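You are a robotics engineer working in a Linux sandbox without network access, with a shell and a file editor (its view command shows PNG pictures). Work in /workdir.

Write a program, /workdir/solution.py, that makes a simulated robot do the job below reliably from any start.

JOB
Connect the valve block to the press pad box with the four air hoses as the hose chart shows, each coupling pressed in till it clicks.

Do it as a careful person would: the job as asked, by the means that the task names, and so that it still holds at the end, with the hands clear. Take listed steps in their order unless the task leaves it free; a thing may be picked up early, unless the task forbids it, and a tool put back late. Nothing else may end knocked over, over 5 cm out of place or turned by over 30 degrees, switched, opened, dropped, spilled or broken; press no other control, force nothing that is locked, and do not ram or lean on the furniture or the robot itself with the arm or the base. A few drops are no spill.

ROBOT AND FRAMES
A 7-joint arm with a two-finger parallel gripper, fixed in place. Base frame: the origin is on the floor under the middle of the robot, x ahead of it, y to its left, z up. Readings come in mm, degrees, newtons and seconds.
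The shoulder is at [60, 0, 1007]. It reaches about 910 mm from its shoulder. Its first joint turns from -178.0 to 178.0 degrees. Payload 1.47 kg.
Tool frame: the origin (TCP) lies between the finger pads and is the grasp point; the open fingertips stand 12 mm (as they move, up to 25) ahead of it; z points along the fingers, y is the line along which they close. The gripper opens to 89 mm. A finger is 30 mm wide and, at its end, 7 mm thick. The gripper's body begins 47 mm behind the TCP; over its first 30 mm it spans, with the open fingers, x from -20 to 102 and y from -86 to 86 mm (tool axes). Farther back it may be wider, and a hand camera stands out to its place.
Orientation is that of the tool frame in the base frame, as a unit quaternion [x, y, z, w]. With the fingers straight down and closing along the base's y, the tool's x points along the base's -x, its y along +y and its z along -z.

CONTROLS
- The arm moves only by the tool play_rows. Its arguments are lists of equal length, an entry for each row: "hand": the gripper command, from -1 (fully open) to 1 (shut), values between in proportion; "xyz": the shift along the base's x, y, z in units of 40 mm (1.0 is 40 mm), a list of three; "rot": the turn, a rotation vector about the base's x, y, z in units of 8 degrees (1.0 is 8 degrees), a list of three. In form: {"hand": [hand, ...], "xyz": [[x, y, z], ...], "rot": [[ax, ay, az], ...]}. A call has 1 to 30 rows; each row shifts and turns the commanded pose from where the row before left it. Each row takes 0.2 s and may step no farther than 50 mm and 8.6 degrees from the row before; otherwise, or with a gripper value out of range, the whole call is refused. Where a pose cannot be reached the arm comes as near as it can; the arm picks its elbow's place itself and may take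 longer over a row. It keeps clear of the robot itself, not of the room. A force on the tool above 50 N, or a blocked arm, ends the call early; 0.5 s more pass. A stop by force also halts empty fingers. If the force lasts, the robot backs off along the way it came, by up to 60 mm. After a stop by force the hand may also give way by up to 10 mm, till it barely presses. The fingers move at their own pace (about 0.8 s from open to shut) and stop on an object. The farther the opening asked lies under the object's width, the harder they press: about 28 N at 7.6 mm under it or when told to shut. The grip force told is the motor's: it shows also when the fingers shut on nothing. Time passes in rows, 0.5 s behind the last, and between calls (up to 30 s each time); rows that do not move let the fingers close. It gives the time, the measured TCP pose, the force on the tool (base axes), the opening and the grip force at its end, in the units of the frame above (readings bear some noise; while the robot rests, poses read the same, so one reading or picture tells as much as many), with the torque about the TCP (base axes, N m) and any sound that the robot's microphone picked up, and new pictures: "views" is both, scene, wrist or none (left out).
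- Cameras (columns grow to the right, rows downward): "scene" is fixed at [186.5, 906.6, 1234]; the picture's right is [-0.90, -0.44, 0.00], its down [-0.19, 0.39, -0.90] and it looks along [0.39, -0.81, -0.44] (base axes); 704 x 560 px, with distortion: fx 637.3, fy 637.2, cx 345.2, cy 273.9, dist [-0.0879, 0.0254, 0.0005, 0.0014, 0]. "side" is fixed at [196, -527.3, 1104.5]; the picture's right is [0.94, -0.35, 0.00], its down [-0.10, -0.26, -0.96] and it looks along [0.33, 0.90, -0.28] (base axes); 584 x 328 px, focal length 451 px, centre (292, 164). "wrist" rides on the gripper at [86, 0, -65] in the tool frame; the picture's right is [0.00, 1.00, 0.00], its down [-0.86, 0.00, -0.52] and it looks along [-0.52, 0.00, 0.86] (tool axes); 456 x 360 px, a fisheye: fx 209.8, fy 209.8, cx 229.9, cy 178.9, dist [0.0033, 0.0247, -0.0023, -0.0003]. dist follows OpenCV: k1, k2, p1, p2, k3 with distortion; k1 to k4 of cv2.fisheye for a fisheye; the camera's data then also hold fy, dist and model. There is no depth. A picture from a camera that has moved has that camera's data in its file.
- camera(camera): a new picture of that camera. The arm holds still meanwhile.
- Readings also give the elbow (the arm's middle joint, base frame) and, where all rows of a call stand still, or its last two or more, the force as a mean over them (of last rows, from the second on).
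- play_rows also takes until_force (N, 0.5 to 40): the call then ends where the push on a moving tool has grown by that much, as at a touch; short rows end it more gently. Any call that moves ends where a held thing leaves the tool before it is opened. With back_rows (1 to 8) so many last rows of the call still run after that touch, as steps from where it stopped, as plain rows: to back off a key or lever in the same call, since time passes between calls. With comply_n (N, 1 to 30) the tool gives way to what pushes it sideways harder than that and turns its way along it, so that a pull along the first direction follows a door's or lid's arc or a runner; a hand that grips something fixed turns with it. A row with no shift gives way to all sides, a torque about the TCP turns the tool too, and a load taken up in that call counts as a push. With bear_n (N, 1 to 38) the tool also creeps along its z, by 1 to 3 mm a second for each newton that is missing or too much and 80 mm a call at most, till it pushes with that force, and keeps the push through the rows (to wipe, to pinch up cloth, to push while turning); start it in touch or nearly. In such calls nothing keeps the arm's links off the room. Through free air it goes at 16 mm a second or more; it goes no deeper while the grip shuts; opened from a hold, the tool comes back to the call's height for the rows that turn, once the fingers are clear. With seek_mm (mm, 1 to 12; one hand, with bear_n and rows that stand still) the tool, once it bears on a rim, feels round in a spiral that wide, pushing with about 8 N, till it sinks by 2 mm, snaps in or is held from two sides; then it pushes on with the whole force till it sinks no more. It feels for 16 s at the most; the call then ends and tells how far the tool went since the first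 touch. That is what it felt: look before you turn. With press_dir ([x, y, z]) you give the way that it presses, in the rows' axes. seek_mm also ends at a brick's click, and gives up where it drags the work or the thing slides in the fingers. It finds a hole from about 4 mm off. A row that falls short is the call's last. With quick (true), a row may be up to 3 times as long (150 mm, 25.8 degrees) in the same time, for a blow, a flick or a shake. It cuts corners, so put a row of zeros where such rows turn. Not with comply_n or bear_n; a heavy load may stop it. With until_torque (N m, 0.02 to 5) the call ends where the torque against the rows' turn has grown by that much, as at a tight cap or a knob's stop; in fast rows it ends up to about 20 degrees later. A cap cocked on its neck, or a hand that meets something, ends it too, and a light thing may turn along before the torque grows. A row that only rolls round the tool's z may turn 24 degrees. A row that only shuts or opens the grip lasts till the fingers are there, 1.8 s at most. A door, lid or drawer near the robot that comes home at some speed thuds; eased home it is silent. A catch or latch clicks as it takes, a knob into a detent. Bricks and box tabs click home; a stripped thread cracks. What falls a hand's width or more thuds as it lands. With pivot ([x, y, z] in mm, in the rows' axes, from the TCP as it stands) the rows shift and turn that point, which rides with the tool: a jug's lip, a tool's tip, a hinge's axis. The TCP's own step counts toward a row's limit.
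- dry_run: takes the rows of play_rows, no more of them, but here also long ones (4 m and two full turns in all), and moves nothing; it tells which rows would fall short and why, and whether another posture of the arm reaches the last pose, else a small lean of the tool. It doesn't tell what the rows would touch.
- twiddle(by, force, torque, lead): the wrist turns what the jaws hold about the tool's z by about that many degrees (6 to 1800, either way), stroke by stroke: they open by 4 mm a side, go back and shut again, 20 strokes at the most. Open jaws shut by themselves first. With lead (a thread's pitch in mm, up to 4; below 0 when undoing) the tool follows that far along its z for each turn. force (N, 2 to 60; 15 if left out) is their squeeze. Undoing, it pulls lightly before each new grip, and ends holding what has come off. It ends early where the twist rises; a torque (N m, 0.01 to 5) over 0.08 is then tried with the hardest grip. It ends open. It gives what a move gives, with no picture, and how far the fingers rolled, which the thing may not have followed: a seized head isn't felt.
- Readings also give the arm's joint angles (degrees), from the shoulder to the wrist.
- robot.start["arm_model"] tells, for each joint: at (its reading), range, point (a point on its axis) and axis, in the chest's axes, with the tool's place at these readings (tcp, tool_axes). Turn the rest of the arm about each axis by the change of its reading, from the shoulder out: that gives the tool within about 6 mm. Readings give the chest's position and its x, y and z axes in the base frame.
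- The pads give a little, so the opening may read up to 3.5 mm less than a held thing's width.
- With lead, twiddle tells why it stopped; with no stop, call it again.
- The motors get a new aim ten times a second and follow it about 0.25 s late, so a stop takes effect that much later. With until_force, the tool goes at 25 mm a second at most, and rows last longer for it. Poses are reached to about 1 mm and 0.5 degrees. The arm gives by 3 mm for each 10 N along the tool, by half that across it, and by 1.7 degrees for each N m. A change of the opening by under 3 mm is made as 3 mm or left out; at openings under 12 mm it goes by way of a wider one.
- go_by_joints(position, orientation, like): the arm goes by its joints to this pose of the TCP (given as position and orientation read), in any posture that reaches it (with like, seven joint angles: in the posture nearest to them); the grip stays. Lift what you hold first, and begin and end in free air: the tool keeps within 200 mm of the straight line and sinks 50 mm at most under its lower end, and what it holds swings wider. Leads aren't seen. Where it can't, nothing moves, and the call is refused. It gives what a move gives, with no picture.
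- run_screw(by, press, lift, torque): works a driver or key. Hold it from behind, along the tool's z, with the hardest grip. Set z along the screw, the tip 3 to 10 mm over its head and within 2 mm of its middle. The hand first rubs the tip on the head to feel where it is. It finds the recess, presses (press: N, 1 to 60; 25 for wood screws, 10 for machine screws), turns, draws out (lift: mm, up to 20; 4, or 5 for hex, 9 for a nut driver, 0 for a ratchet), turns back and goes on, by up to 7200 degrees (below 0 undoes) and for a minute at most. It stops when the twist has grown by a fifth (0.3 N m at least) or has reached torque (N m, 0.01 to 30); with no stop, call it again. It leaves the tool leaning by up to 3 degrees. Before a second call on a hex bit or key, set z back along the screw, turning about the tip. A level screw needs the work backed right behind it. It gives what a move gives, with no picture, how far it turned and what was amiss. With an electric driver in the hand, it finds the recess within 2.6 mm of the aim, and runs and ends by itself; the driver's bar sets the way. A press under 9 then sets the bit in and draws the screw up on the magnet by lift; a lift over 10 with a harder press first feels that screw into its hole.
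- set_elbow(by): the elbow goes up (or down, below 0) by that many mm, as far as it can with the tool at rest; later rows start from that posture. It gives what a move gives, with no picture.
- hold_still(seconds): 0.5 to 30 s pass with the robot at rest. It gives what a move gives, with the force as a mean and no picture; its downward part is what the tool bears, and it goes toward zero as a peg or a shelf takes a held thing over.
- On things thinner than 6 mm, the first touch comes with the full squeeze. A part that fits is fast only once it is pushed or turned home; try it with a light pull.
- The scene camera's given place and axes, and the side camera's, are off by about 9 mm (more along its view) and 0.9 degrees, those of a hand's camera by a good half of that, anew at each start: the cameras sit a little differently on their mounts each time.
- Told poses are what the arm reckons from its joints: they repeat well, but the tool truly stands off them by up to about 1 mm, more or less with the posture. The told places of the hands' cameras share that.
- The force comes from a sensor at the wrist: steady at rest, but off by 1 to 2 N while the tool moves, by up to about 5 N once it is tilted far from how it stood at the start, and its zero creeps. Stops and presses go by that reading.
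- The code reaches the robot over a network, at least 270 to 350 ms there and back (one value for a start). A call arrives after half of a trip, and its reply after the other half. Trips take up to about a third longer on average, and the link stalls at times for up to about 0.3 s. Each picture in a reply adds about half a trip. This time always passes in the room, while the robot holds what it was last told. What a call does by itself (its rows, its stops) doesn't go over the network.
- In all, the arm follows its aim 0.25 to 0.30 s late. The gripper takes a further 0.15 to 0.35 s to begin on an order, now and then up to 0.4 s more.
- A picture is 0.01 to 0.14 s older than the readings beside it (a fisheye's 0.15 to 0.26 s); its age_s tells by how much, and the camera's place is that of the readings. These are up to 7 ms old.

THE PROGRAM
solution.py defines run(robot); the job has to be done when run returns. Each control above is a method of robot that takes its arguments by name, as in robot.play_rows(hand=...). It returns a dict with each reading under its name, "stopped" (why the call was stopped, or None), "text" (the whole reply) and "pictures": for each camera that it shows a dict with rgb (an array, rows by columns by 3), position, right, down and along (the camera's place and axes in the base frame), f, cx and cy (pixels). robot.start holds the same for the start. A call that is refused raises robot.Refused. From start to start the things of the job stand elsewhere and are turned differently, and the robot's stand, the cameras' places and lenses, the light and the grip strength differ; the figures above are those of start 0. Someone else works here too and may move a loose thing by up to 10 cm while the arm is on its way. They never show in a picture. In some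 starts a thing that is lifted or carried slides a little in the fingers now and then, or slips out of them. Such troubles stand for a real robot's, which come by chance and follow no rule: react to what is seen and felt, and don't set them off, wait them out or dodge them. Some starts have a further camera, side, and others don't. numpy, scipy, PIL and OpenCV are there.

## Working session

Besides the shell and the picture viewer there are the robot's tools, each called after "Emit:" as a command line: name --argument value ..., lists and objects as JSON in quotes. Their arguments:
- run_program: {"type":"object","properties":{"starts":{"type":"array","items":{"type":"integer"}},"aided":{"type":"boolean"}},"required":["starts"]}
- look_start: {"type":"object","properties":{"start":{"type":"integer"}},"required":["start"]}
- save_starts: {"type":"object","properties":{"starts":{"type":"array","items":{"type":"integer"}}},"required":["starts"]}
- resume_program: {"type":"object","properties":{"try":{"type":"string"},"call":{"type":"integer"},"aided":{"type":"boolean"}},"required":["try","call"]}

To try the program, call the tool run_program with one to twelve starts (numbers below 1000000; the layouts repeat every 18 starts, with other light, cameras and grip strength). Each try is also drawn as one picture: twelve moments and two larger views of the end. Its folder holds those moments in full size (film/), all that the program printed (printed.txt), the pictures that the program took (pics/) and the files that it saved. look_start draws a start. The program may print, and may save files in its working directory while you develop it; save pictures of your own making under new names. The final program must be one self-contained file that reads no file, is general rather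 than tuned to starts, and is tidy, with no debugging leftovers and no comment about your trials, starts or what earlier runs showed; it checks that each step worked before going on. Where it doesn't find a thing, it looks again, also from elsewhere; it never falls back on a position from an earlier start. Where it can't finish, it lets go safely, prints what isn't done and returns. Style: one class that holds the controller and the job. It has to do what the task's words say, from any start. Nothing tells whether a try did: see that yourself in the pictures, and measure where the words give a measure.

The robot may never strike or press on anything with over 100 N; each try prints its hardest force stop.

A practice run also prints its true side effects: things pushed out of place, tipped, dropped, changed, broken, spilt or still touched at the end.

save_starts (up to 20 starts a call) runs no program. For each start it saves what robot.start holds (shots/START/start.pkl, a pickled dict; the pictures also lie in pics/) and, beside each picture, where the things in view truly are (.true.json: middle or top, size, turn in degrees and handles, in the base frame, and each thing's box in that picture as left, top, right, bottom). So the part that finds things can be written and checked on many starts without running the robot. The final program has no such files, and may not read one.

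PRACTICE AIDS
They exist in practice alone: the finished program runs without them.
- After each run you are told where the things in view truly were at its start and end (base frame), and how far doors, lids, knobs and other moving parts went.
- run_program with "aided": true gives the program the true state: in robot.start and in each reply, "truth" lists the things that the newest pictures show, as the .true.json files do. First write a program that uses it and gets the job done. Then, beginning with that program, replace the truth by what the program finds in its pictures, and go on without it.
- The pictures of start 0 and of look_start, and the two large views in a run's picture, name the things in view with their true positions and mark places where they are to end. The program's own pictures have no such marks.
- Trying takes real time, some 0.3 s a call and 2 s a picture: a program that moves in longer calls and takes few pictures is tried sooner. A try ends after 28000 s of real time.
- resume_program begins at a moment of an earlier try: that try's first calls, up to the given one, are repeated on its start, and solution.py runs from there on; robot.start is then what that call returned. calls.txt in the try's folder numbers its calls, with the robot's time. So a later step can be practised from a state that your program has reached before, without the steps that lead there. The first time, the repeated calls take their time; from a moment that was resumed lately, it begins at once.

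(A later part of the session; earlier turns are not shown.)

```bash
cd /workdir && cat src/50_pick.py src/70_job.py dev.py exp.py
```

```text
    # ------------------------------------------------------------------ grasps

    @staticmethod
    def block_distance(points, blocks):
        """The distance of points from the nearest of some blocks, below 0 inside."""
        out = np.maximum(blocks.min(1) - points[..., None, :], points[..., None, :] - blocks.max(1))
        return (np.linalg.norm(np.maximum(out, 0), axis=-1) + np.minimum(out.max(-1), 0)).min(-1)

    @staticmethod
    def hold_of(pitch, bite):
        """A coupling's seat and axis in tool axes, where the pads reach past its axis by the bite."""
        c, s = np.cos(np.radians(pitch)), np.sin(np.radians(pitch))
        axis, far = np.array([c, 0, s]), np.array([-s, 0, c]) * np.sign(c)
        return (16 * abs(c) + 25 * s + SEAT_LEAD) * axis + (16 * s + 25 * abs(c) - bite) * far, axis

    @staticmethod
    def hand_pose(hold, seat, axis, way):
        """The tool pose that has a held coupling at this seat and axis, with the fingers pointing about this way."""
        frames = []
        for first, second in ((axis, way), (hold[1], UP)):
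            across = unit(np.cross(first, second))
            frames.append(np.column_stack([first, across, np.cross(first, across)]))
        axes = frames[0] @ frames[1].T
        return seat - axes @ hold[0], axes

    def hand_room(self, place, axes, gap):
        """How much room the hand has to spare from the bench, the boxes and the couplings that are plugged in."""
        points = self.hull(place[None], axes[None], gap)[0]
        body = (points - place) @ axes[:, 2] < -46
        room = min((self.fixture_distance(points) - 1 - 5 * body).min(), (self.bench_distance(points) - 8 * body).min())
        for label in self.seated:
            post = (self.ports[label] + np.outer([8, 19, 30], UP) - place) @ axes
            room = min(room, self.block_distance(post, np.vstack([self.finger_blocks(gap), BODY_BLOCKS])).min() - 10)
        return room

    def brushed(self, points, place, axes, gap, margin):
        """How many of these points come closer to the hand than the margin."""
        local = (points - place) @ axes
        local = local[(np.abs(local - [30, 0, -110]) < [100, 85, 150]).all(1)]
        return (self.block_distance(local, np.vstack([self.finger_blocks(gap), BODY_BLOCKS])) < margin).sum()

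    def plan_grasp(self, coupling, clutter, pitches=PITCHES, near=None):
        """The cheapest way to take a coupling at one of these pitches, or None."""
        seat, axis = coupling["seat"], coupling["axis"]
        clutter = thinned(clutter[np.linalg.norm(clutter - self.sleeve(coupling), axis=1) > 35])
        down = -UP if abs(axis[2]) < 0.9 else -level(self.facing)
        grasps = []
        for (pitch, cost), roll in itertools.product(pitches, (0, -8, 8, *range(15, 360, 15))):
            way = Rotation.from_rotvec(roll * axis, degrees=True).apply(down)
            for bite in (11, 8.5, 6.7, 5.2, 4):
                hold = self.hold_of(pitch, bite)
                place, axes = self.hand_pose(hold, seat, axis, way)
                if axes[2, 2] > -0.15 or near is not None and Rotation.from_matrix(axes @ near.T).magnitude() > 0.6:
                    break
                if self.hand_room(place, axes, 21) > 0.5:
                    cost += 0.12 * max(8.5 - bite, 0) ** 2 + 1.5 * (1 + axes[2, 2]) + 0.03 * self.brushed(clutter, place, axes, 28, 4)
                    cost += 0.1 * sum(self.brushed(self.arches, place - back * axes[:, 2], axes, 28, 12) for back in (0, 50))
                    grasps.append({"hold": hold, "place": place, "axes": axes, "pitch": pitch, "roll": roll, "bite": bite, "cost": cost})
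                    break
        best = None
        for grasp in sorted(grasps, key=lambda grasp: grasp["cost"])[:30]:
            if best is not None and grasp["cost"] + 0.3 > best["cost"]:
                break
            if near is None:
                postures = self.postures(grasp["place"], grasp["axes"])
            else:
                postures, miss = self.inverse(grasp["place"], grasp["axes"], self.joints, 20, 0.02)
                postures = postures[miss < 1]
            for posture in postures[:3]:
                _, miss = self.inverse(grasp["place"] - 90 * grasp["axes"][:, 2], grasp["axes"], posture, 12, 0)
                cost = grasp["cost"] + 0.6 * self.strain(posture)
                if miss[0] < 1 and (best is None or cost < best["cost"]):
                    best = dict(grasp, posture=posture, cost=cost)
        return best

    def plan_opening(self, grasp, clutter):
        """The opening, and the shift across the coupling, with which the fingers meet the least on their way in."""
        local = (clutter - grasp["place"]) @ grasp["axes"]
        options = []
        for gap in (20, 24, 28):
            play = gap / 2 - self.scale * SLEEVE_RADIUS
            for shift in np.linspace(-play, play, 9):
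                depth = -self.block_distance(local - [0, shift, 0], self.finger_blocks(gap)[:4])
                caught = (np.abs(local - [0, shift, 8]) < [16, gap / 2, 17]).all(1)
                room = self.hand_room(grasp["place"] + grasp["axes"] @ [0, shift, -1], grasp["axes"], gap)
                cost = ramp(depth, -1.5, 1.5).sum() + 2 * caught.sum() + 200 * max(-room, 0)
                options.append((cost / 30 + 0.06 * max(5 - play + abs(shift), 0) ** 2, gap, shift))
        return min(options)

    def come_down(self, place, axes, posture):
        """Takes the hand to a low pose by way of one above it."""
        for height, front in itertools.product((250, 190, 130), (0, 40, 80)):
            above = np.r_[place[:2], max(place[2], self.bench + height)] + front * level(self.facing)
            joints, miss = self.inverse(above, axes, posture, 20, 0.03)
            usable = miss[0] < 1 and self.strain(joints[0]) < self.strain(posture) + 1.5 and self.hand_room(above, axes, 36) > 25
            if usable and (front == 80 or self.brushed(self.arches, above, axes, 36, 15) < 3) and self.travel(above, axes, joints):
                return self.ease(place, axes)
        return False

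    def inspect(self, coupling, grasp):
        """Looks at a coupling from close by. Gives its pose anew, and points of what lies round it."""
        axes = grasp["axes"]
        places = []
        for sides in ((-55, -40, -25), (55, 40, 25), (0,)):
            options = [self.view_place(self.sleeve(coupling), axes, distance) + side * axes[:, 1] - lower * axes[:, 0]
                       for distance in range(165, 300, 20) for side in sides for lower in (0, 40)]
            options = [place for place in options if self.hand_room(place, axes, 36) > 15][:12]
            places += sorted(options, key=lambda place: self.brushed(self.arches, place, axes, 36, 10) // 3)[:1]
        views = []
        if len(places) > 1 and self.come_down(places[0], axes, grasp["posture"]):
            views = [self.classify(self.look()) for place in places if place is places[0] or self.ease(place, axes)]
        if len(views) < 2:
            self.note("no views", len(places), len(views))
            return None, None
        return self.close_up(views, coupling)

    def close_up(self, views, coupling):
        """A coupling's pose as near views show it, and points of what lies round it."""
        coupling = self.fit_coupling(views, coupling["colour"], coupling["seat"], coupling["axis"], (2.0, 0.12))
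        outline = coupling["seat"] + np.outer(np.linspace(NIPPLE_END, BOOT_END - 14, 32) * self.scale, coupling["axis"])
        radii = np.interp(np.linspace(NIPPLE_END, BOOT_END - 14, 32), [SLEEVE_END - 1, SLEEVE_END + 3, -3, 1],
                          [BOOT_RADIUS, SLEEVE_RADIUS, SLEEVE_RADIUS, NIPPLE_RADIUS]) * self.scale + 1.5
        for view in views:
            sizes = radii * view["f"] / np.linalg.norm(outline - self.camera_pose(view)[0], axis=1)
            for pixel, size in zip(self.project(view, outline), sizes):
                cv2.circle(view["open"], np.round(pixel * 4).astype(int).tolist(), int(size * 4), 0, -1, shift=2)
        layer = self.sleeve(coupling) + np.mgrid[-50:51:2, -50:51:2, 0:1].reshape(3, -1).T
        return coupling, self.hose_cloud(views, (layer + rise * UP for rise in range(-50, 51, 2)))[0]

    def close_on(self, grasp, gap, shift=0.0):
        """Takes the fingers to a grasp, with this opening and so far to its side, and shuts them."""
        axes = grasp["axes"]
        place = grasp["place"] + shift * axes[:, 1]
        self.hand = 1 - gap / 44.4
        if not all(self.ease(place - back * axes[:, 2], axes) for back in (60, 28)):
            return False
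        self.settle()
        self.glide(place, axes, step=4, until_force=6)
        self.settle()
        self.note("down", (place - self.place) @ axes)
        if (place - self.place) @ axes[:, 2] > 2.5:
            self.play(np.outer([2, -4, 5, -6, 6, -6, 3, 0], axes[:, 1]), bear_n=5)
            self.note("wiggled", (place - self.place) @ axes, self.force)
            self.play([min(-3, (place - self.place) @ axes[:, 2]) * axes[:, 2]])
        self.hand = 1.0
        self.play([-shift / 2 * axes[:, 1]] * 2)
        self.grip(0)
        self.note("gap", self.gap, self.force)
        return True

    def holds_coupling(self):
        return abs(self.gap - 2 * self.scale * SLEEVE_RADIUS) < 2.0

    def pick(self, coupling, grasp, cloud):
        """Takes hold of a coupling. Gives how it lies in the hand, or None."""
        self.grip(36)
        self.tag = "inspect"
        coupling, clutter = self.inspect(coupling, grasp)
        if coupling is None or coupling["mark"] < CLEAR_MARKS[coupling["colour"]]:
            self.note("not there", coupling and coupling["mark"])
            return None
        grasp = self.plan_grasp(coupling, cloud[0], near=self.axes)
        if grasp is None:
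            self.note("no grasp")
            return None
        cost, gap, shift = self.plan_opening(grasp, clutter)
        self.note("pick", coupling["colour"], round(coupling["mark"], 2), self.bench_axes(coupling["seat"]), coupling["axis"], grasp["pitch"], grasp["roll"], grasp["bite"], round(grasp["cost"], 1), round(cost, 1), gap, round(shift, 1))
        if not (self.close_on(grasp, gap, shift) and self.holds_coupling()):
            self.let_go()
            return None
        return (coupling["seat"] - self.place) @ self.axes * [1, 0, 1], unit(coupling["axis"] @ self.axes * [1, 0, 1])

    def let_go(self):
        """Opens the fingers a little and draws them back."""
        self.grip(max(26, self.gap + 5))
        self.ease(self.place - 60 * self.axes[:, 2])

    def get_clear(self):
        """Takes the empty hand up and away from the hoses, and shakes off any that has caught on it."""
        for gap in (60, 0, 89, 30) * 3:
            left = self.bench_axes(self.place)[1]
            self.ease(self.raised(90))
            self.ease(self.bench_points(200, left, 250), tool_frame(self.heading(), 15))
            if self.snag is None:
                return
            self.shake(gap)
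        raise RuntimeError("a hose is caught on the hand")

    def shake(self, gap):
        """Gives a hose that pulls at the hand some slack, and moves the fingers and the hand about."""
        front, left, height = self.bench_axes(self.place + 60 * self.snag)
        place = self.bench_points(max(front, 50), left, max(height, 110))
        self.ease(place)
        self.grip(gap)
        heading = (self.heading() - self.facing) % 360 + self.random.uniform(-70, 70)
        axes = tool_frame(self.facing + np.clip(heading, 50, 310), self.random.uniform(0, 50))
        self.ease(place + self.random.uniform(-40, 40, 3), axes)

    # ------------------------------------------------------------------ the job

    def scan(self, spots):
        """Looks at the bench from these spots. Gives the points of the hoses and their free couplings."""
        self.tag = "scan"
        self.get_clear()
        self.hand = -1.0
        spots = self.bench_points(*(spots + self.random.uniform(-20, 20, (len(spots), 3)) * [1, 1, 0]).T)
        if np.linalg.norm(spots[-1] - self.place) < np.linalg.norm(spots[0] - self.place):
            spots = spots[::-1]
        views = []
        for spot in spots:
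            reach = np.linalg.norm((spot - self.chest - self.arm["point"][0])[:2])
            axes = tool_frame(self.facing + 180, np.clip((reach - 260) / 5.5, 23, 36))
            if self.travel(spot + 0.75 * max(385 - reach, 0) * UP, axes, wary=bool(self.seated)):
                views.append(self.classify(self.look()))
            elif self.snag is not None:
                self.shake(60)
                self.get_clear()
        if len(views) < 2:
            raise RuntimeError("the hand did not get to where it sees the bench")
        if self.edge is None:
            self.find_edge(views)
        rings = self.follow_box(VALVES, views) + self.follow_box(CUSHIONS, views)
        self.check_seats(views, rings)
        cloud = self.hose_cloud(views, (self.bench_points(*np.mgrid[-140:330:4, -520:520:4], height) for height in range(LOWEST, 290, 4)))
        self.find_arches(cloud)
        free = {}
        for colour, labels in CHART.items():
            wanted = sum(label not in self.seated for label in labels)
            if wanted:
                free[colour] = [coupling for coupling in self.find_couplings(views, cloud, colour)
                                if coupling["mark"] > CLEAR_MARKS[colour] and not self.is_seated(coupling)][:wanted]
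        return cloud, free

    def find_arches(self, cloud):
        """Notes where the hand could catch on hoses that are plugged in."""
        done = [i for i, labels in enumerate(CHART.values()) if set(labels) <= set(self.seated)]
        _, left, height = self.bench_axes(cloud[0]).T
        points = cloud[0][np.isin(cloud[1], done) & (abs(left) < 330) & (height > 25) & (self.fixture_distance(cloud[0]) > 20)]
        points = points[cKDTree(points).query_ball_point(points, 7.0, return_length=True) > 6]
        self.arches = thinned(np.vstack([points] + [self.ports[label] + np.outer(range(30, 110, 8), UP) for label in self.seated]))

    def is_seated(self, coupling):
        upright = coupling["axis"][2] < -0.97 and abs(coupling["seat"][2] - self.middle[2]) < 6
        return any(np.linalg.norm(self.sleeve(coupling) - self.ports[label] - 19 * UP)
                   < (110 if upright and HOSE_AT[label] == coupling["colour"] else 14) for label in self.seated)

    def check_seats(self, views, rings):
        """Forgets the couplings that are out of their ports again, and notes those that may not be home."""
        self.doubtful = []
        for label, clicked in list(self.seated.items()):
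            post = self.fit_coupling(views, HOSE_AT[label], self.ports[label] + UP, -UP, (2.0, 0.03))
            there = post["mark"] > CLEAR_MARKS[HOSE_AT[label]] - 0.08
            proud = there and post["seat"][2] - self.ports[label][2] > 2.3
            if not there or proud: self.note("SEAT", label, clicked, round(post["mark"], 2), post["seat"] - self.ports[label], label in rings)
            if not there and (label in rings or not clicked) or proud and not clicked and label in self.pressed_again:
                del self.seated[label]
            elif not clicked and label not in self.pressed_again:
                self.doubtful.append(label)

    def setbacks(self, coupling):
        """What the latest failures with a hose, above all those at the same place, add to the cost of a move."""
        return sum(0.7 + 3.5 * (np.linalg.norm(other["seat"] - coupling["seat"]) < 12)
                   for other in self.failures if other["colour"] == coupling["colour"])

    def port_cost(self, coupling, grasp, couplings, label, cloud):
        """How ill a port suits a hose's first end.

        The hose stays free of twist where its other leg comes to lie toward the other box. The port should lie
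        ahead of the coupling, and the other end should not be about to slip off the bench.
        """
        side = 1 if label in VALVES else -1
        cost = 0.8 * ramp(-side * coupling["axis"] @ level(self.facing - 90), 0, 0.7)
        for other in couplings:
            if np.linalg.norm(other["seat"] - self.ports[label]) < 12:
                return -3 if other is coupling else 30
            if other is not coupling:
                legs = [self.course(end, cloud)[:13] for end in (coupling, other)]
                aside = sum((0.3 + (i > 8) * 3) * (b - a) for i, (a, b) in enumerate(zip(*legs))) @ grasp["axes"][:, 1]
                cost += 5 * (side * aside < 0) + 1.5 * ramp(self.overhang(other["seat"]), -40, -15)
        return cost + 1.5 * (len(couplings) < 2)

    def plug_moves(self, cloud, couplings, colour):
        """The ways to plug one of these couplings in, each as its cost, the coupling, its grasp and its port's label."""
        moves = []
        for coupling in couplings:
            grasp = self.plan_grasp(coupling, cloud[0])
            self.note("  option", colour, round(coupling["mark"], 2), self.bench_axes(coupling["seat"]).round(), coupling["axis"], grasp and round(grasp["cost"], 1))
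            if grasp is not None:
                moves += [(grasp["cost"] + self.port_cost(coupling, grasp, couplings, label, cloud) * (colour not in self.begun()), coupling, grasp, label)
                          for label in CHART[colour] if label not in self.seated]
        return moves

    def tug_moves(self, cloud, couplings, colour):
        """The ways to lay a hose's free end out, in the same form but without a label."""
        moves = []
        for spot in self.tug_spots(colour, couplings, cloud):
            grasp = self.plan_grasp(spot, cloud[0], TUG_PITCHES)
            self.note("  spot", colour, self.bench_axes(self.sleeve(spot)).round(), spot["axis"], grasp and round(grasp["cost"], 1))
            if grasp is not None:
                moves.append((grasp["cost"] + abs(spot["lead"] - 30) / 100 + (2 if couplings else 5), spot, grasp, None))
        return moves

    def begun(self):
        """The colours of the hoses with just one end plugged in."""
        return [colour for colour, labels in CHART.items() if sum(label in self.seated for label in labels) == 1]

    def move_cost(self, move):
        """Ends near the boxes are best taken early, while few hoses arch over them."""
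        return move[0] + self.setbacks(move[1]) + (0 if self.begun() else self.bench_axes(move[1]["seat"])[0] / 80)

    def advance(self):
        """Looks at how things stand and makes the best next move. Tells whether there was anything left to do."""
        for spots in OUTLOOKS:
            cloud, free = self.scan(spots)
            if self.doubtful:
                self.press_again(self.doubtful[0])
                return True
            if not free:
                return False
            colours = len(self.failures) < 6 and self.begun() or list(free)
            if any(free[colour] for colour in colours):
                break
        moves = [move for colour in colours for move in self.plug_moves(cloud, free[colour], colour)]
        if all(move[0] + self.setbacks(move[1]) > 2.5 for move in moves):
            moves += [move for colour in colours for move in self.tug_moves(cloud, free[colour], colour)]
        if moves:
            _, coupling, grasp, label = min(moves, key=self.move_cost)
            done = self.plug(coupling, grasp, cloud, label) if label else self.tug(coupling, grasp, cloud)
            self.failures = [] if done and label else self.failures + [coupling]
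            self.note("RESULT", coupling["colour"], label or "tug", done)
        return True

    def connect(self):
        self.survey()
        for _ in range(self.limit):
            if not self.advance():
                break


import pickle, time, traceback
np.set_printoptions(precision=1, suppress=True, linewidth=200, legacy='1.25')
class Dev(HoseJob):
    def __init__(self, robot):
        self.log = []; self.trace = []; self.notes = []; self.scenes = []
        cam = robot.camera
        class Proxy:
            def __getattr__(p, name): return getattr(robot, name)
            def camera(p, **kw):
                r = cam(**kw); self.truth = r.get('truth'); return r
        super().__init__(Proxy())
    def look(self):
        v = super().look()
        v.update(t=self.reply['t'], joints=self.joints, truth=self.truth, hold=getattr(self, 'held', None), tag=getattr(self, 'tag', ''), ports=dict(self.ports), seated=dict(self.seated))
        self.log.append(dict(v))
        return v
    def scan(self, *a, **k):
        r = super().scan(*a, **k); self.snap()
        return r
    def snap(self):
        self.note('scene', len(self.scenes)); self.snapped = self.reply['t']
        self.scenes.append(cv2.imencode('.jpg', self.robot.camera(camera='scene')['pictures']['scene']['rgb'][..., ::-1])[1])
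    def give_way(self, stopped):
        if stopped and 'force' in stopped and self.reply['t'] > getattr(self, 'snapped', -99) + 20: self.snap()
        super().give_way(stopped)
    def read(self, r):
        super().read(r)
        if r.get('heard') not in (None, 'snap'): self.note('HEARD', r['heard'])
        if r.get('stopped') and 'changed by' not in r['stopped']: self.note('STOPPED', r['stopped'][:150])
        return r
    def play(self, shifts, turns=None, **o):
        a = (self.place, self.axes, self.force, self.joints)
        stopped = super().play(shifts, turns, **o); r = self.reply
        self.trace.append((r['t'], np.sum(shifts, 0), None if turns is None else np.sum(turns, 0), len(shifts), o, a, (self.place, self.axes, self.force, r['torque'], self.gap, r.get('heard'))))
        return stopped
    def note(self, *a):
        self.notes.append('[%d|%d] ' % (self.reply['t'], len(self.log)) + ' '.join(map(str, a)))
    def dump(self):
        st = {k: v for k, v in self.__dict__.items() if k not in ('robot', 'reply')}
        pickle.dump(st, open('log.pkl', 'wb'))
        open('notes.txt', 'w').write('\n'.join(self.notes) + '\n')
        T = {(t['name'], tuple(t['centre'])) for v in self.log[-4:] for t in v['truth'] or [] if 'coupl' in t['name']}
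        ok = [l for l, p in self.ports.items() if any(HOSE_AT[l] in n and np.linalg.norm(np.array(c) - p - 12.3 * UP) < 3 for n, c in T)]
        print(sum(self.seated.values()), 'clicked', len(ok), 'true;', ' '.join(n.split()[3] + ('' if n.split()[4][0] == 'T' else '!') for n in self.notes if 'RESULT' in n), __import__('resource').getrusage(0).ru_maxrss // 1024)
def run(robot):
    j = Dev(robot); j.limit = 15
    try:
        j.connect()
    except Exception:
        print(traceback.format_exc()[-300:])
    finally:
        j.dump()
```

```bash
cd /workdir && cat src/60_plug.py; cat sim.py
```

```text
    # ------------------------------------------------------------------ plugging in

    def way_in(self, label):
        """The level direction in which the hand comes at a port."""
        back = heading_of(self.box_frame(VALVES if label in VALVES else CUSHIONS)[1][:, 0])
        return level(back + np.clip((heading_of(self.ports[label]) - back) / 2, -15, 15))

    @staticmethod
    def slid(hold, shifts, tilts):
        """The seats and axes of a coupling that has slid and turned between the pads by these mm and degrees."""
        axes = Rotation.from_rotvec(np.outer(tilts, [0, 1, 0]), degrees=True).apply(hold[1])
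        return hold[0] - 24 * (hold[1] - axes) + shifts[:, None] * np.cross(axes, [0, 1, 0]), axes

    def see_hold(self, view, hold):
        """How a coupling lies between the fingers: so that its parts divide the picture into the evenest patches."""
        eye = (self.camera_pose(view)[0] - view["place"]) @ view["axes"]
        rear = hold[0] + self.scale * SLEEVE_END * hold[1]
        down, across = np.mgrid[-8:22:0.45, -5.6:5.7:0.8]
        window = rear + down[..., None] * unit(np.cross(rear - eye, [0, 1, 0])) + across[..., None] * [0, 1, 0]
        tones = np.sqrt(self.sample(view, view["rgb"].astype(np.float32), view["place"] + window @ view["axes"].T))
        tones = (tones - 0.6 * tones.mean(-1, keepdims=True)).reshape(-1, 3)
        tones -= tones.mean(0)
        rays = (window - eye).reshape(-1, 3)
        shifts, tilts = np.mgrid[-5:5.1:0.3, -21:21.1:1].reshape(2, -1)
        seats, axes = self.slid(hold, shifts, tilts)
        near = np.cross(axes, [0, 1, 0])
        rims = []
        for along, radius in ((BOOT_END, NIPPLE_RADIUS), (SLEEVE_END, BOOT_RADIUS), (SLEEVE_END, SLEEVE_RADIUS),
                              (NUT_END, SLEEVE_RADIUS), (0, NUT_RADIUS)):
            centres = seats + self.scale * along * axes - eye
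            depth = (centres * axes).sum(1, keepdims=True) / (axes @ rays.T)
            down = depth * (near @ rays.T) - (centres * near).sum(1, keepdims=True)
            inside = np.hypot(down, depth * rays[:, 1] + eye[1]) < self.scale * radius
            rims.append((inside, down < 0, np.abs(depth * rays[:, 1] + eye[1]) < self.scale * radius))
        parts = [inside | above & within for inside, above, within in rims]
        patches = np.select([*parts[:2], rims[2][0], rims[2][1], *parts[3:]], range(1, 7))
        explained = sum((((patches == i) @ tones) ** 2).sum(1) / ((patches == i).sum(1) + 1) for i in range(7))
        misfit = np.log(1 - explained / (tones ** 2).sum())
        best = np.argmin(misfit + 0.0005 * tilts ** 2 + 0.01 * shifts ** 2)
        self.note("hold", round(shifts[best], 1), tilts[best], round(misfit[best], 2), round(np.median(misfit), 2))
        return seats[best], axes[best]

    def load(self, force, shift=(0.0, 0.0, 0.0)):
        """Shifts the commanded pose by what the arm gives between the force felt and the one wanted."""
        at, _, points, pivots = self.forward(self.joints[None])
        levers = np.cross(pivots[0], at - points[0])
        excess = self.force - self.tare - force * UP
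        give = JOINT_GIVE * levers @ (excess * [0.5, 0.5, 1])
        self.play([give @ levers + HAND_GIVE * excess + shift, np.zeros(3)], [np.degrees(give @ pivots[0]), np.zeros(3)])

    def unload(self):
        for _ in range(4):
            if np.linalg.norm(self.force - self.tare) > 2.5:
                self.load(0)

    def stir(self, radius):
        """Moves the tool round a small level circle."""
        path = [np.zeros(3)] + [radius * level(45 * i) for i in range(9)] + [np.zeros(3)]
        self.play(np.diff(path, axis=0))

    def bear_down(self, point, anchor, forces, floor):
        """Presses down harder and harder, with a point of the tool kept over the anchor, till a click or the floor."""
        for force in forces:
            offset = self.place + self.axes @ point - anchor
            self.note("  bear", offset, self.force - self.tare, self.gap, self.clicked)
            if self.clicked or offset[2] < floor:
                break
            self.load(force, -0.8 * offset * [1, 1, 0])
            if not self.clicked and force in forces[1::2]:
                self.stir(min(force / 9, 3.5))
        self.note("  bore", self.place + self.axes @ point - anchor, self.force - self.tare, self.gap, self.clicked)

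    def turn_to(self, place, axes, posture):
        """Eases the tool to a pose, turning it the way round that leads toward this posture."""
        return self.creep(self.inverse(place, axes, posture, 25, 0.05)[0][0])

    def carry(self, hold, label):
        """Takes the held coupling to before its port, pointing down. Where the hose snags, it tries a higher way."""
        way = self.way_in(label)
        postures = self.postures(*self.hand_pose(hold, self.ports[label], -UP, way))
        if not len(postures):
            return False
        posture = min(postures, key=lambda joints: self.strain(joints) + np.abs(joints - self.joints).sum() / 200)
        place, axes = self.hand_pose(hold, self.ports[label] - 100 * way + 60 * UP, unit(-UP - 0.45 * way), way)
        self.give_way(self.glide(self.place + 15 * UP, step=5, until_force=2 * SNAG_FORCE))
        self.ease(self.place - 30 * self.axes[:, 2])
        side, left = 1 if label in VALVES else -1, self.bench_axes(self.ports[label])[1]
        if HOSE_AT[label] not in self.begun():
            for front, aside, height, turn in STAGES:
                spot, axis = self.bench_points(front, left - side * aside, height), unit(level(self.facing - side * turn) - UP)
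                self.turn_to(*self.hand_pose(hold, spot, axis, -UP), posture)
        for front, height in ((0, 0), (70, 0), (0, 80), (40, 150)):
            self.ease(self.raised(110 + height))
            self.ease(self.place + max(110 + front - self.bench_axes(self.place)[0], 0) * level(self.facing))
            if not self.holds_coupling():
                break
            self.turn_to(place - front * way + height * UP, axes, posture)
            if np.linalg.norm(np.cross(self.place - place, way)[2]) < 60 and self.turn_to(place, axes, posture):
                return True
            if self.snag is None and self.travel(place, axes, posture):
                return True
        return False

    def height_over(self, hold, label):
        return (self.place + self.axes @ hold[0] - self.ports[label])[2]

    def feel_in(self, hold, label):
        """Sets the nipple down where the port should be and leans on it. Tells whether it sank in."""
        port, way = self.ports[label], self.way_in(label)
        self.look()
        self.tare, self.clicked = self.force, False
        self.glide(*self.hand_pose(hold, port + 3 * UP, -UP, way), step=2, until_force=3)
        self.load(4)
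        touch = self.height_over(hold, label)
        self.stir(1.8)
        self.load(6)
        self.note("  in", self.place + self.axes @ hold[0] - port, self.force - self.tare, round(touch, 1))
        self.bear_down(hold[0], port, (11,), 1.0)
        if touch - self.height_over(hold, label) > 0.7 or touch < 9:
            self.bear_down(hold[0], port, (13, 14), 1.0)
        height = self.height_over(hold, label)
        if self.clicked or height < max(5.5, touch - 3.5):
            return True
        self.unload()
        self.glide(self.place + (touch + 6 - height) * UP, step=4, until_force=2 * SNAG_FORCE)
        return False

    def insert(self, hold, label):
        """Puts the held coupling's nipple into its port. Gives how it proved to lie in the hand, or None."""
        for side in (25, -25, 40):
            port, way = self.ports[label], self.way_in(label)
            self.ease(*self.hand_pose(hold, port - 55 * way + side * np.cross(UP, way) + 35 * UP, -UP, way))
            view = self.classify(self.look())
            rings = self.follow_box(VALVES if label in VALVES else CUSHIONS, [view])
            if label in rings and np.linalg.norm(self.ports[label] - port) < 5:
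                break
        seen = self.see_hold(view, hold)
        astray = (seen[0] - hold[0] + NIPPLE_END * (seen[1] - hold[1])) @ np.cross([0, 1, 0], hold[1])
        if abs(astray) > 2.8 or seen[1] @ hold[1] < 0.996:
            hold, astray = seen, -astray
        over, way = self.ports[label] + (self.scale * NIPPLE_END + 6) * UP, self.way_in(label)
        steps = np.copysign(1, astray) * np.array([0, 1, -1, 2, -2])
        self.ease(*self.hand_pose(hold, over - 35 * way + 2 * UP, -UP, way))
        for guess in zip(*self.slid(hold, -0.8 * steps, 4 * steps)):
            self.held = guess
            if not (self.holds_coupling() and any(self.ease(*self.hand_pose(guess, over + more * UP, -UP, way)) for more in (0, 8))):
                break
            if self.feel_in(guess, label):
                return guess
        return None

    def press_home(self, hold, label):
        """Presses a coupling that is in its port till it clicks: first by its sleeve, then by its shoulder."""
        self.bear_down(hold[0], self.ports[label], (18, 21, 24, 27, 30), 1.0)
        self.unload()
        corner = np.array([-15.0, 0.0, 23.0])
        shoulder = self.ports[label] - self.scale * SLEEVE_END * UP
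        if not self.clicked:
            self.grip(28)
            self.ease(shoulder + 10 * UP - self.axes @ corner)
            self.grip(10.5)
            self.settle()
            self.glide(shoulder - self.axes @ corner, step=2, until_force=3)
            self.bear_down(corner, shoulder, (8, 18, 24, 29, 34, 38, 41, 42), -3.0)
            self.unload()

    def withdraw(self):
        """Lets go at a port and takes the hand out from under the hoses."""
        self.let_go()
        self.look()
        self.ease(self.place + 90 * level(self.facing) + 30 * UP, tool_frame(heading_of(self.axes[:, 1]) + 90, 45))

    def plug(self, coupling, grasp, cloud, label):
        """Takes a coupling up and plugs it into its port. Tells whether it stands in the port."""
        hold = self.pick(coupling, grasp, cloud)
        if hold is None:
            return False
        self.tag, self.held = "held", hold
        seat = self.insert(hold, label) if self.carry(hold, label) else None
        if seat is None:
            self.note("put down", self.gap)
            self.put_down(coupling["colour"], hold, cloud)
            return False
        self.press_home(seat, label)
        self.seated[label] = self.clicked
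        self.pressed_again.discard(label)
        self.withdraw()
        return True

    def press_again(self, label):
        """Goes back to a coupling that may not be home and presses it once more."""
        self.pressed_again.add(label)
        hold = self.hold_of(PITCHES[0][0], 10)
        place, axes = self.hand_pose(hold, self.ports[label] + 6 * UP, -UP, self.way_in(label))
        self.grip(28)
        for posture in self.postures(place, axes)[:1]:
            if self.come_down(place - 110 * axes[:, 2], axes, posture):
                self.follow_box(VALVES if label in VALVES else CUSHIONS, [self.classify(self.look())])
                if self.ease(*self.hand_pose(hold, self.ports[label] + 6 * UP, -UP, self.way_in(label))):
                    self.settle()
                    self.tare, self.clicked = self.force, False
                    self.grip(0)
                    self.press_home(hold, label)
                    self.seated[label] |= self.clicked
                self.withdraw()

    # ------------------------------------------------------------------ laying a hose's end out

    def resting_poses(self, colour, hold, cloud):
        """Tool poses that lay a hose's end on a free part of the bench near by, the best first."""
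        seat, axis = self.place + self.axes @ hold[0], self.axes @ hold[1]
        anchors = [self.ports[label] for label in CHART[colour] if label in self.seated]
        mine = (cloud[1] == COLOURS.index(colour)) & (np.linalg.norm(np.cross(cloud[0] - seat, axis), axis=1) < (999 if anchors else 14))
        others = cKDTree(np.vstack([cloud[0][~mine & (self.bench_axes(cloud[0])[:, 0] > 45)], self.middle])[:, :2])
        poses = []
        for front, left, turn in itertools.product(range(100, 181, 20), range(-200, 201, 20), range(-90, 91, 30)):
            spot, ahead = self.bench_points(front, left, 14), level(self.facing + turn)
            cost = -min(others.query((spot - 20 * ahead)[:2], 6)[0][-1], 45) + self.random.uniform(0, 15)
            cost += 0.25 * abs(np.linalg.norm(spot - seat) - 80) + 25 * np.linalg.norm(ahead - axis)
            cost += sum(0.3 * abs((spot - port) @ unit(self.middle - port) - 190) + 0.2 * abs(turn) for port in anchors)
            poses.append((cost, spot, unit(ahead - 0.15 * UP)))
        return (self.hand_pose(hold, spot, axis, -UP) for _, spot, axis in sorted(poses, key=lambda pose: pose[0]))

    def put_down(self, colour, hold, cloud):
        """Lays the end of a hose that the fingers hold on the open bench. The hold tells where its coupling is."""
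        if self.gap > 3:
            poses = self.resting_poses(colour, hold, cloud)
            self.ease(self.place - 30 * self.axes[:, 2] + 20 * UP)
            self.ease(self.raised(80))
            for place, axes in poses:
                if self.hand_room(place, axes, 28) > 3 and self.brushed(self.arches, place, axes, 28, 10) < 3:
                    joints, miss = self.inverse(place, axes, self.joints, 25, 0.05)
                    if miss[0] < 1:
                        self.turn_to(place + 70 * UP, axes, joints)
                        self.ease(np.r_[self.place[:2], place[2]])
                        break
        self.let_go()

    def stretches(self, colour, cloud):
        """Straight stretches of a hose whose free end does not show, each as a point and the way toward that end."""
        points = cloud[0][cloud[1] == COLOURS.index(colour)]
        fixed = next((self.ports[label] for label in CHART[colour] if label in self.seated), self.middle)
        _, left, height = self.bench_axes(points).T
        remoteness = np.linalg.norm(points - fixed - 60 * UP, axis=1)
        usable = (height > 0) & (height < 160) & (self.fixture_distance(points) > 15) & (abs(left) < 340) & (remoteness > 50)
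        usable &= self.overhang(points) < 0
        for i in np.argsort(-remoteness):
            if usable[i]:
                gaps = np.linalg.norm(points - points[i], axis=1)
                near = gaps < 20
                usable &= gaps > 10
                offsets = points[near] - points[near].mean(0)
                _, spreads, ways = np.linalg.svd(offsets / np.sqrt(near.sum()), full_matrices=False)
                if near.sum() > 11 and spreads[0] > max(8.5, 2 * spreads[1]):
                    yield points[near].mean(0), np.copysign(1, remoteness[near] @ offsets @ ways[0]) * ways[0]
                    usable &= gaps > 25

    def tug_spots(self, colour, couplings, cloud):
        """Places to take a hose by, each in the form of a coupling that lies by its lead behind the real one."""
        spots = [] if couplings else [(*stretch, 130 + 10 * i) for i, stretch in zip(range(6), self.stretches(colour, cloud))]
        for coupling in couplings:
            line = self.course(coupling, cloud)
            spots += [(self.sleeve(coupling) - lead * coupling["axis"], coupling["axis"], lead) for lead in (0, -25)]
            spots += [(line[i], unit(line[i - 1] - line[i + 1]), 18 + 15 * i) for i in range(1, min(len(line) - 1, 9), 2)]
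        return [{"colour": colour, "seat": point + max(5 - self.bench_distance(point), 0) * UP + 19 * axis, "axis": axis, "lead": lead}
                for point, axis, lead in spots]

    def tug(self, spot, grasp, cloud):
        """Takes a hose by a stretch near its free end and lays that end out on the open bench."""
        self.grip(30)
        if not self.come_down(grasp["place"] - 90 * grasp["axes"][:, 2], grasp["axes"], grasp["posture"]):
            return False
        gap = next((gap for gap in (32, 27) if self.hand_room(grasp["place"], grasp["axes"], gap) > 0.5), 21)
        self.note("tug", spot["lead"], self.bench_axes(self.sleeve(spot)), spot["axis"], grasp["pitch"], grasp["roll"], round(grasp["cost"], 1))
        if not self.close_on(grasp, gap) or self.gap < 3:
            self.let_go()
            return False
        seat, axis = grasp["hold"]
        self.put_down(spot["colour"], (seat + spot["lead"] * axis, axis), cloud)
        return True

"""runs the program's planning and motion on the hose model; seeing is replaced by the model's state
sim.py NAME first last [python statements]  -> /tmp/sim/NAME_k.pkl"""
from rod2 import *
import sys,time,traceback
S={}; SRC=''.join(open(f).read() for f in sorted(glob.glob(os.environ.get('SRC','/workdir/src')+'/*.py')))
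for a,b in eval(os.environ.get('SUB','[]')):
    assert a in SRC,a; SRC=SRC.replace(a,b)
exec(compile(SRC,'src','exec'),S); Job=S['HoseJob']; unit,level,UP,CHART,COLOURS=[S[k] for k in('unit','level','UP','CHART','COLOURS')]
np.set_printoptions(precision=1,suppress=True,linewidth=200,legacy='1.25')
START=pickle.load(open('/workdir/shots/0/start.pkl','rb')); START.pop('pictures'); KF=4/3000
class Robot:
    class Refused(Exception): pass
    start=START
    def __init__(r,seed):
        rng=r.rng=np.random.default_rng(seed); K=list(LAY); n=K[seed%len(K)]; G=GEOM.get(n) or GEOM[int(rng.choice(list(GEOM)))]; r.n=n
        r.facing=G['facing']; r.A=np.array([-level(r.facing),level(r.facing-90),UP]); r.o=np.r_[G['middle'][:2],G['bench']]
        for _ in range(20):
            p={k:v*np.exp(rng.normal(0,s)) for (k,v),s in zip(PAR.items(),(.03,.1,.1,.2))}; H=[make(n,c,rng) for c in COL]; X=np.array([h.nodes() for h in H])
            w=r.w=World2(H,**p,edge=max(rng.uniform(220,255),-X[:,[0,1,M-1,M],0].min()+10))
            if w.sdf(X.reshape(-1,3))[0][:,1:].min()<0 and _<19: continue
            w.settle()
            if w.X[:,2].min()>-40: break
        r.k=Job(r); r.p,r.R,r.q,r.gap,r.t=r.k.place,r.k.axes,r.k.joints,88.8,0; r.held=[]; r.film=[]; r.run=0; r.put()
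    def put(r):
        if getattr(r,'bg',None)!=r.gap: B=np.vstack([Job.finger_blocks(r.gap),S['BODY_BLOCKS']]); r.lo,r.hi,r.bg=B.min(1),B.max(1),r.gap; r.pts=np.array([[b[i,0],b[j,1],b[k,2]] for b in B for i in(0,1) for j in(0,1) for k in(0,1)])
        p,R=r.A@(r.p-r.o),r.A@r.R; r.w.hand=(p,R,r.lo,r.hi)
        for k,s,lp,lR in r.held: r.w.H[k].fix[s]=(p+R@lp,R@lR,1); r.w.awake.add(k)
    def rigid(r):
        d,n=r.w.sdf(r.w.hand[0]+r.pts@r.w.hand[1].T); i=np.unravel_index(d.argmin(),d.shape); return n[i]*max(-d[i]-.5,0)*4
    def reply(r,stopped=None):
        r.t+=.9; r.w.settle(); r.frame()
        return {'position':r.p,'orientation':Ro.from_matrix(r.R).as_quat(),'joint angles':r.q,'force':r.w.force*KF+r.rigid(),'finger_gap':r.gap,'t':r.t,'stopped':stopped}
    def frame(r): r.film.append((r.t,r.w.X.astype(np.float32),r.w.hand)); r.run=0
    def hold_still(r,seconds): return r.reply()
    def move(r,p1,R1,limit,f0):
        p0,R0=r.p,r.R; v=Ro.from_matrix(R1@R0.T).as_rotvec(); L=np.linalg.norm(p1-p0)+130*np.linalg.norm(v); t=0
        while t<1 and L>1e-6:
            ds=3 if r.held else min(max(3,r.w.seg_d().min()),15); t=min(1,t+ds/L); r.p,r.R=p0+(p1-p0)*t,exp(v*t)@R0; r.put(); r.w.step(); r.run+=ds
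            if r.run>40: r.frame()
            if np.linalg.norm(r.w.force)*KF>min(limit,4)+f0: r.w.step(); r.w.step()
            if np.linalg.norm(r.w.force*KF+r.rigid())>limit+f0: return 'the force on the tool changed by'
    def fingers(r,gap):
        w=r.w
        if gap>r.gap+1:
            for k,s,_,_ in r.held:
                if w.H[k].fix[s][2]: del w.H[k].fix[s]
                w.awake.add(k)
            if r.held: r.gap=gap
            r.held=[]; w.skip=set(); r.shut=False; r.put()
        while abs(gap-r.gap)>.1 and not getattr(r,'shut',False):
            st=2.5 if w.seg_d().min()<5 else 8; closing=gap<r.gap; r.gap+=np.clip(gap-r.gap,-st,st); r.put(); w.step()
            if closing and w.pads:
                w.step(); c=[{s:f for s,b,f in sorted(w.pads,key=lambda x:x[2]) if b==i} for i in(0,1)]
                if all(x and max(x.values())>500 for x in c) and gap<1:
                    p,R=w.hand[:2]; r.shut=True
                    for s in {max(x,key=lambda s:x[s]*(1+3*(s%M in(0,M-1)))) for x in c}:
                        k,e=divmod(s,M)
                        if s not in w.skip and e not in w.H[k].fix: r.held.append((k,e,R.T@((w.X[w.sn[s]]+w.X[w.sn[s]+1])/2-p),R.T@w.H[k].R[e])); w.skip|={x for x in(s-1,s,s+1) if x//M==k}
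                    r.gap=15.1 if 10<r.gap<15.5 and any(e in(0,M-1) for _,e,_,_ in r.held) else r.gap+1; r.put()
    def play_rows(r,hand,xyz,rot,until_force=None,bear_n=None):
        assert 0<len(hand)<=30 and np.linalg.norm(xyz,axis=1).max()<=1.25 and np.linalg.norm(rot,axis=1).max()<=1.075
        gap=44.4*(1-hand[0]); f0=np.linalg.norm(r.w.force*KF+r.rigid())
        if gap>1: r.fingers(gap)
        for x,v in zip(xyz,rot):
            p,R=r.p+40*np.array(x),Ro.from_rotvec(8*np.array(v),degrees=True).as_matrix()@r.R
            if bear_n and np.linalg.norm(r.w.force*KF+r.rigid())<2: p=p+1.5*R[:,2]
            q,miss=r.k.inverse(p,R,r.q,7,.04)
            if miss[0]>6 or q[0,3]>170:
                q=r.k.postures(p,R)
                if not len(q): return r.reply('short')
            r.t+=max(.2,np.linalg.norm(p-r.p)/25*bool(until_force)); r.q=q[0]; s=r.move(p,R,until_force or 12,f0)
            if s: r.q=r.k.inverse(r.p,r.R,r.q,5,0)[0][0]; return r.reply(s if until_force else 'HARD force')
        r.fingers(gap)
        return r.reply()
    def go_by_joints(r,position,orientation,like):
        Q=np.linspace(r.q,like,20); P,R,_,_=r.k.forward(Q)
        if like[3]>157: raise r.Refused('no')
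        for q,p,A in zip(Q,P,R):
            r.t+=.15; r.q=q
            if r.move(p,A,12,0): return r.reply('HARD force')
        return r.reply()
_C={}
class Sim(Job):
    def block_points(j,b,p):
        k=(np.asarray(b).tobytes(),p)
        if k not in _C: _C[k]=Job.block_points(b,p)
        return _C[k]
    def __init__(j,r): j.notes=[]; j.limit=int(os.environ.get('LIMIT',24)); super().__init__(r)
    def note(j,*a): j.notes.append('[%d|%d] '%(j.robot.t,len(j.robot.film)-1)+' '.join(map(str,a)))
    def read(j,x):
        if x.get('stopped') and 'changed' not in x['stopped']: j.note('STOPPED',x['stopped'])
        return super().read(x)
    def base(j,p): return p@j.robot.A+j.robot.o
    def survey(j):
        j.ports={k:j.base(np.array([0,v,38.4])) for k,v in PORT.items()}; j.measure_bench(); j.scale=1.; j.bench=j.robot.o[2]; j.edge=np.array([0,j.robot.w.edge])
        j.travel(j.bench_points(200,200,250),S['tool_frame'](j.facing+180,20))
    def find_edge(j,*a): pass
    def look(j): j.robot.t+=3; return {'place':j.place,'axes':j.axes}
    def classify(j,v): return v
    def follow_box(j,labels,views): return [l for l in labels if l not in j.seated]
    def check_seats(j,*a): pass
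    def points(j,pitch):
        out=[]
        for k,h in enumerate(j.robot.w.H):
            X=h.nodes(); t=np.arange(0,M,1/(26/pitch*1.5)); P=np.c_[[np.interp(t,np.arange(M+1),x) for x in X.T]].T; R=np.where((abs(t-.55)<.22)|(abs(M-t-.55)<.22),7.5,3.6)+(pitch>2)
            O=np.mgrid[-8:9:pitch,-8:9:pitch,-8:9:pitch].reshape(3,-1).T; Q=np.round(P/pitch)[:,None]*pitch+O; Q=np.unique(Q[np.linalg.norm(Q-P[:,None],axis=-1)<R[:,None]],axis=0)
            Q=Q[(Q[:,2]>S.get('LOWEST',0))&(Q[:,0]>-330)&(Q[:,2]<290)&(abs(Q[:,1])<480)]; out.append((j.base(Q),np.full(len(Q),k)))
        return tuple(map(np.concatenate,zip(*out)))
    def hose_cloud(j,views,layers): j.note('scene',len(j.robot.film)-1); return j.points(4)
    def ends(j,colour):
        return [{'colour':colour,'seat':j.base(p),'axis':a@j.robot.A,'mark':.9} for p,a in map(j.robot.w.H[COLOURS.index(colour)].end,(0,1)) if p[2]>S.get('LOWEST',-25) and abs(p[1])<450]
    def find_couplings(j,views,cloud,colour): return j.ends(colour)
    def close_up(j,views,c):
        best=min(j.ends(c['colour']) or [dict(c,mark=0)],key=lambda e:np.linalg.norm(e['seat']-c['seat']))
        if np.linalg.norm(best['seat']-c['seat'])>12: best['mark']=0
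        P=j.points(2)[0]-best['seat']; al=P@best['axis']; keep=(np.linalg.norm(P+19*best['axis'],axis=1)<60)&((np.linalg.norm(P-np.outer(al,best['axis']),axis=1)>9)|(al<-51)|(al>16))
        return best,P[keep]+best['seat']
    def see_hold(j,view,hold): return hold
    def feel_in(j,hold,label):
        r=j.robot; k,e,_,_=r.held[0]; h=r.w.H[k]; p,a=h.end(e>0); j.robot.t+=25
        if len(r.held)>1 or e not in(0,M-1) or np.linalg.norm(j.base(p)-j.ports[label])>40 or a[2]>-.9 or COLOURS[k]!=S['HOSE_AT'][label]: return False
        if r.move(j.place+j.ports[label]-j.base(p),j.axes,12,0): j.read(r.reply()); j.note('BLOCKED'); return False
        h.fix[e]=(*h.fix[e][:2],0); r.held=[]; j.read(r.reply()); j.clicked=True; return True
    def press_home(j,hold,label): pass
if os.path.exists('/workdir/simx.py'): exec(open('/workdir/simx.py').read())
def job(a):
    name,seed=a; t=time.time(); r=Robot(seed); j=Sim(r); err=''
    try: j.connect()
    except Exception as e: err=str(e) if isinstance(e,RuntimeError) else traceback.format_exc()[-600:]
    res=[n.split() for n in j.notes if 'RESULT' in n]; X=r.w.X.reshape(4,-1,3); fell=[c for c,x in zip(COL,X) if x[:,2].max()<-50]
    os.makedirs('/tmp/sim',exist_ok=True); pickle.dump(dict(film=r.film,notes=j.notes,edge=r.w.B[0,0,0]),open(f'/tmp/sim/{name}_{seed}.pkl','wb'))
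    return dict(seed=seed,n=len(j.seated),moves=len(res),fell=fell,err=err,hb=sum('HELD' in n for n in j.notes),hard=sum('HARD' in n for n in j.notes),seq=' '.join(x[2][:3]*(x[3]=='tug')+x[3][0]*(x[3]!='tug')+'!'*(x[4]!='True') for x in res),cpu=time.time()-t,t=r.t)
if __name__=='__main__':
    from multiprocessing import Pool
    seeds=range(int(sys.argv[2]),int(sys.argv[3])) if len(sys.argv)>3 else eval(sys.argv[2]+',')
    with Pool(2) as P: R=P.map(job,[(sys.argv[1],s) for s in seeds],1)
    for x in R:
        if x['n']<8 or x['moves']>int(os.environ.get('SHOW',11)) or x['err'] or x['hard']: print(x['seed'],x['n'],x['seq'][:80],*x['fell'],x['err'],'hb',x['hb'],'HARD'*bool(x['hard']))
    print(sys.argv[1],'done',sum(x['n']==8 and not x['err'] for x in R),'of',len(R),'clean',sum(x['n']==8==x['moves'] for x in R),'fell',sum(bool(x['fell']) for x in R),*[f"{k} {np.mean([x[k] for x in R]):.1f}" for k in('moves','hb','hard','cpu','t')])
```

```bash
cd /workdir && sleep 560; cat /tmp/a.txt; ls /tmp/sim | grep c_ | wc -l
```

```text
10 7 T 3 B! 2 H B! red red bla B 4 red red red red red red W red red red red red red  hb 19 
19 8 4 B H blu blu! blu! blu! blu! blu W 1 blu 2 T 3  hb 3 
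20 7 T 3 4! 2 blu H W red red red red red red B 4 red red red red red! red red red re  hb 15 
25 8 T 3 2 H B! W red 1 B! bla B 4  hb 11 
29 8 3 T 4 B H blu blu blu blu blu 2 W 1  hb 8 
c done 28 of 30 clean 17 fell 0 moves 10.0 hb 2.4 hard 0.0 cpu 42.5 t 1587.0
30
```

```bash
cd /workdir && cat sv.py; python sv.py c_20 0:60 | cut -c1-170 | tail -40
```

```text
"""sv.py NAME_k [frames...]: without frames prints notes"""
import sys,pickle,re
from lay import *
ims=[];cols=5
def view(F,edge,name,k=.47):
    t,X,(p,R,lo,hi)=F; im=np.full((int(820*k),int(800*k),3),215,np.uint8)
    for pr in (lambda P:np.stack([400-P[...,1],560-P[...,0]],-1)*k,lambda P:np.stack([400-P[...,1],340-P[...,2]],-1)*k):
        for B in np.array([[(edge,-400,-3),(130,380,0)],[(-19,41,0),(78,263,37)],[(-22,-296,0),(118,-6,37)]]): cv2.rectangle(im,*pr(B).astype(int).tolist(),(120,120,120))
        for a,b in zip(lo,hi):
            c=np.array([[x,y,z] for x in(a[0],b[0]) for y in(a[1],b[1]) for z in(a[2],b[2])])@R.T+p; cv2.polylines(im,[cv2.convexHull(pr(c).astype(np.int32))],True,(60,170,60),1,cv2.LINE_AA)
        for x,c in zip(X.reshape(4,-1,3),COL.values()):
            U=(pr(x)*4).astype(np.int32); cv2.polylines(im,[U],False,c,2,cv2.LINE_AA,2); cv2.polylines(im,[U[:2],U[-2:]],False,c,4,cv2.LINE_AA,2)
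    cv2.putText(im,name,(2,14),0,.5,(0,0,0)); return im
for x in sys.argv[1:]:
    if '_' in x: L=pickle.load(open(f'/tmp/sim/{x}.pkl','rb')); nm=x
    elif x[0]=='n': cols=int(x[1:])
    elif ':' in x:
        a,b=x.split(':'); o=''
        for n in L['notes']:
            f=int(n.split('|')[1].split(']')[0]); n=n.split('] ',1)[1]
            if int(a or 0)<=f<=int(b or 1e9) and not re.match('  option|  spot|down|gap 15',n+'') or os.environ.get('ALL') and int(a or 0)<=f<=int(b or 1e9):
                n=re.sub(' +',' ',re.sub(r'(\d\d)\.\d*',r'\1',n)).replace('the force on the tool changed by','').replace('HELD BACK',f'HB@{f}').replace('RESULT ','=').replace('scene ','#'); o+=n[:90]+('\n' if n[0]=='=' else '; ')
        print(o)
    else: ims.append(view(L['film'][int(x)],L['edge'],f'{nm}:{x}'))
if ims: mont(ims,'v/a.png',cols)
#53; 
```

```bash
cd /workdir && python sv.py c_20 0:900 | cut -c1-330 | head -12; echo; python sv.py c_19 0:900 | cut -c1-330 | head -10; echo;  python sv.py c_29 0:900 | cut -c1-330 | head -11
```

```text
#53; pick yellow 0.9 [72 55 7.4] [-0.4 -0.9 0. ] 158 0 6.7 0.5 0.0 28 0.0; =yellow TOE True
#159; pick yellow 0.9 [124 -56 5.6] [-0.9 0.4 -0.2] 158 0 11 0.0 0.0 28 0.0; =yellow 3 True
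#279; pick black 0.9 [ 114 -157 6.8] [ 0.2 1. -0. ] 158 0 6.7 0.6 1.2 28 -3.2; gap 19 [0. 0. 0.]; =black 4 False
#357; pick blue 0.9 [152 -51 7.4] [-0.3 0.9 0. ] 158 0 6.7 0.5 2.0 28 -4.8; =blue 2 True
#466; tug -25 [259 -39 -0. ] [-1. -0.1 -0.1] 0 345 0.3; =blue tug True
#620; pick blue 0.9 [254 -35 -0.3] [-1. -0.1 -0.1] 151 15 4 2.9 0.0 28 0.0; =blue HEEL True
#747; pick red 0.9 [152 52 7.6] [ 0.1 -1. 0. ] 158 0 6.7 0.5 0.0 28 0.0; =red WAIST True
#856; #883; tug 140 [200 -97 51 ] [-0.9 0.3 -0.3] 155 0 0.3; 

#54; pick black 0.9 [ 81 -66 7.4] [-0.2 1. 0. ] 158 0 6.7 0.6 0.1 24 0.0; =black 4 True
#167; pick black 0.9 [176 -9. 6. ] [-1. 0.2 -0.2] 158 0 11 0.0 1.2 20 0.0; =black BALL True
#262; pick blue 0.9 [ 118 -134 6.1] [-0.9 -0.1 -0.4] 158 0 11 0.0 0.0 28 1.6; =blue HEEL True
#382; tug 93 [-64 -26 100] [-0.5 0.3 -0.8] 25 315 1.5; gap 5.5 [ 0.5 -1.6 -0.3]; HB@421 [-29 -40 155] [ 6.4 -1.5 3.9] ; HB@424 [-34 -42 114] [5.6 1.2 4.1] ; =blue tug True
#523; tug 123 [-80 -33 131] [-0.4 0.2 -0.9] 25 330 1.7; gap 0.0 [-0.1 -0. 0. ]; =blue tug False
#658; tug 63 [-60 -16 77] [-0.5 0.3 -0.8] 25 330 2.3; gap 0.0 [-1.9 -0.5 2.5]; =blue tug False
#748; tug 93 [-75 -22 102] [-0.5 0.2 -0.9] 155 330 1.6; gap 0.0 [-0.6 -0.2 0.7]; =blue tug False
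#821; tug 63 [-61 -16 76] [-0.5 0.3 -0.8] 25 330 2.3; wiggled [0. 0. 4.] [-4. -0.8 5.5]; gap 0.0 [-1. -0.3 1.4]; =blue tug False


#52; STOPPED short; HB@79 [ 19 97 106] [0. 0. 0.] short; pick yellow 0.9 [58 71 7.4] [-0.2 -1. 0. ] 158 0 6.7 0.5 5.0 28 -6.4; =yellow 3 True
#178; pick yellow 0.9 [ 50 -97 8. ] [-0.7 -0.4 -0.6] 151 60 8.5 1.0 0.0 28 1.6; =yellow TOE True
#273; pick black 0.9 [75 -6.3 7.4] [0.2 1. 0. ] 158 0 6.7 0.6 3.3 28 -6.4; =black 4 True
#392; pick black 0.9 [152 15 5.6] [-0.8 0.5 -0.3] 158 0 11 0.0 0.0 28 0.0; =black BALL True
#488; pick blue 0.9 [142 -89 5.7] [-0.9 0.3 -0.2] 158 0 11 0.0 0.2 24 1.1; HB@535 [120 171 234] [ 0.7 -3.6 -2. ] ; =blue HEEL True
#604; tug 63 [-64 -17 79] [-0.3 0.4 -0.9] 25 315 2.9; gap 5.5 [ 0.1 -4.9 -1.8]; HB@643 [-23 -31 133] [ 5.7 -5.5 2.2] ; HB@648 [-31 -44 78] [ 4.3 -1. 13] ; =blue tug True
#710; tug 63 [-55 -26 92] [-0.3 0.4 -0.9] 25 300 2.2; gap 5.5 [ 0.2 -1.1 -0.7]; HB@766 [-12 -45 140] [ 0.5 -7.1 -4. ] ; HB@770 [-15 -55 87] [1.7 3.1 5.4] ; =blue tug True
#834; tug 93 [-67 -36 117] [-0.3 0.5 -0.8] 180 300 2.1; gap 5.5 [ 0.4 -2.2 -1.1]; HB@880 [ 0.1 -46 139] [ 6. -3.6 7.6] ; HB@885 [ -9.8 -53 81] [ 3.3 -1.5 7.8] ; =blue tug True
```

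```bash
cd /workdir && python sv.py c_20 747 790 800 810 820 830 856 883 920 960 c_19 262 310 320 330 340 382 n8
```

```text
(no output)
```

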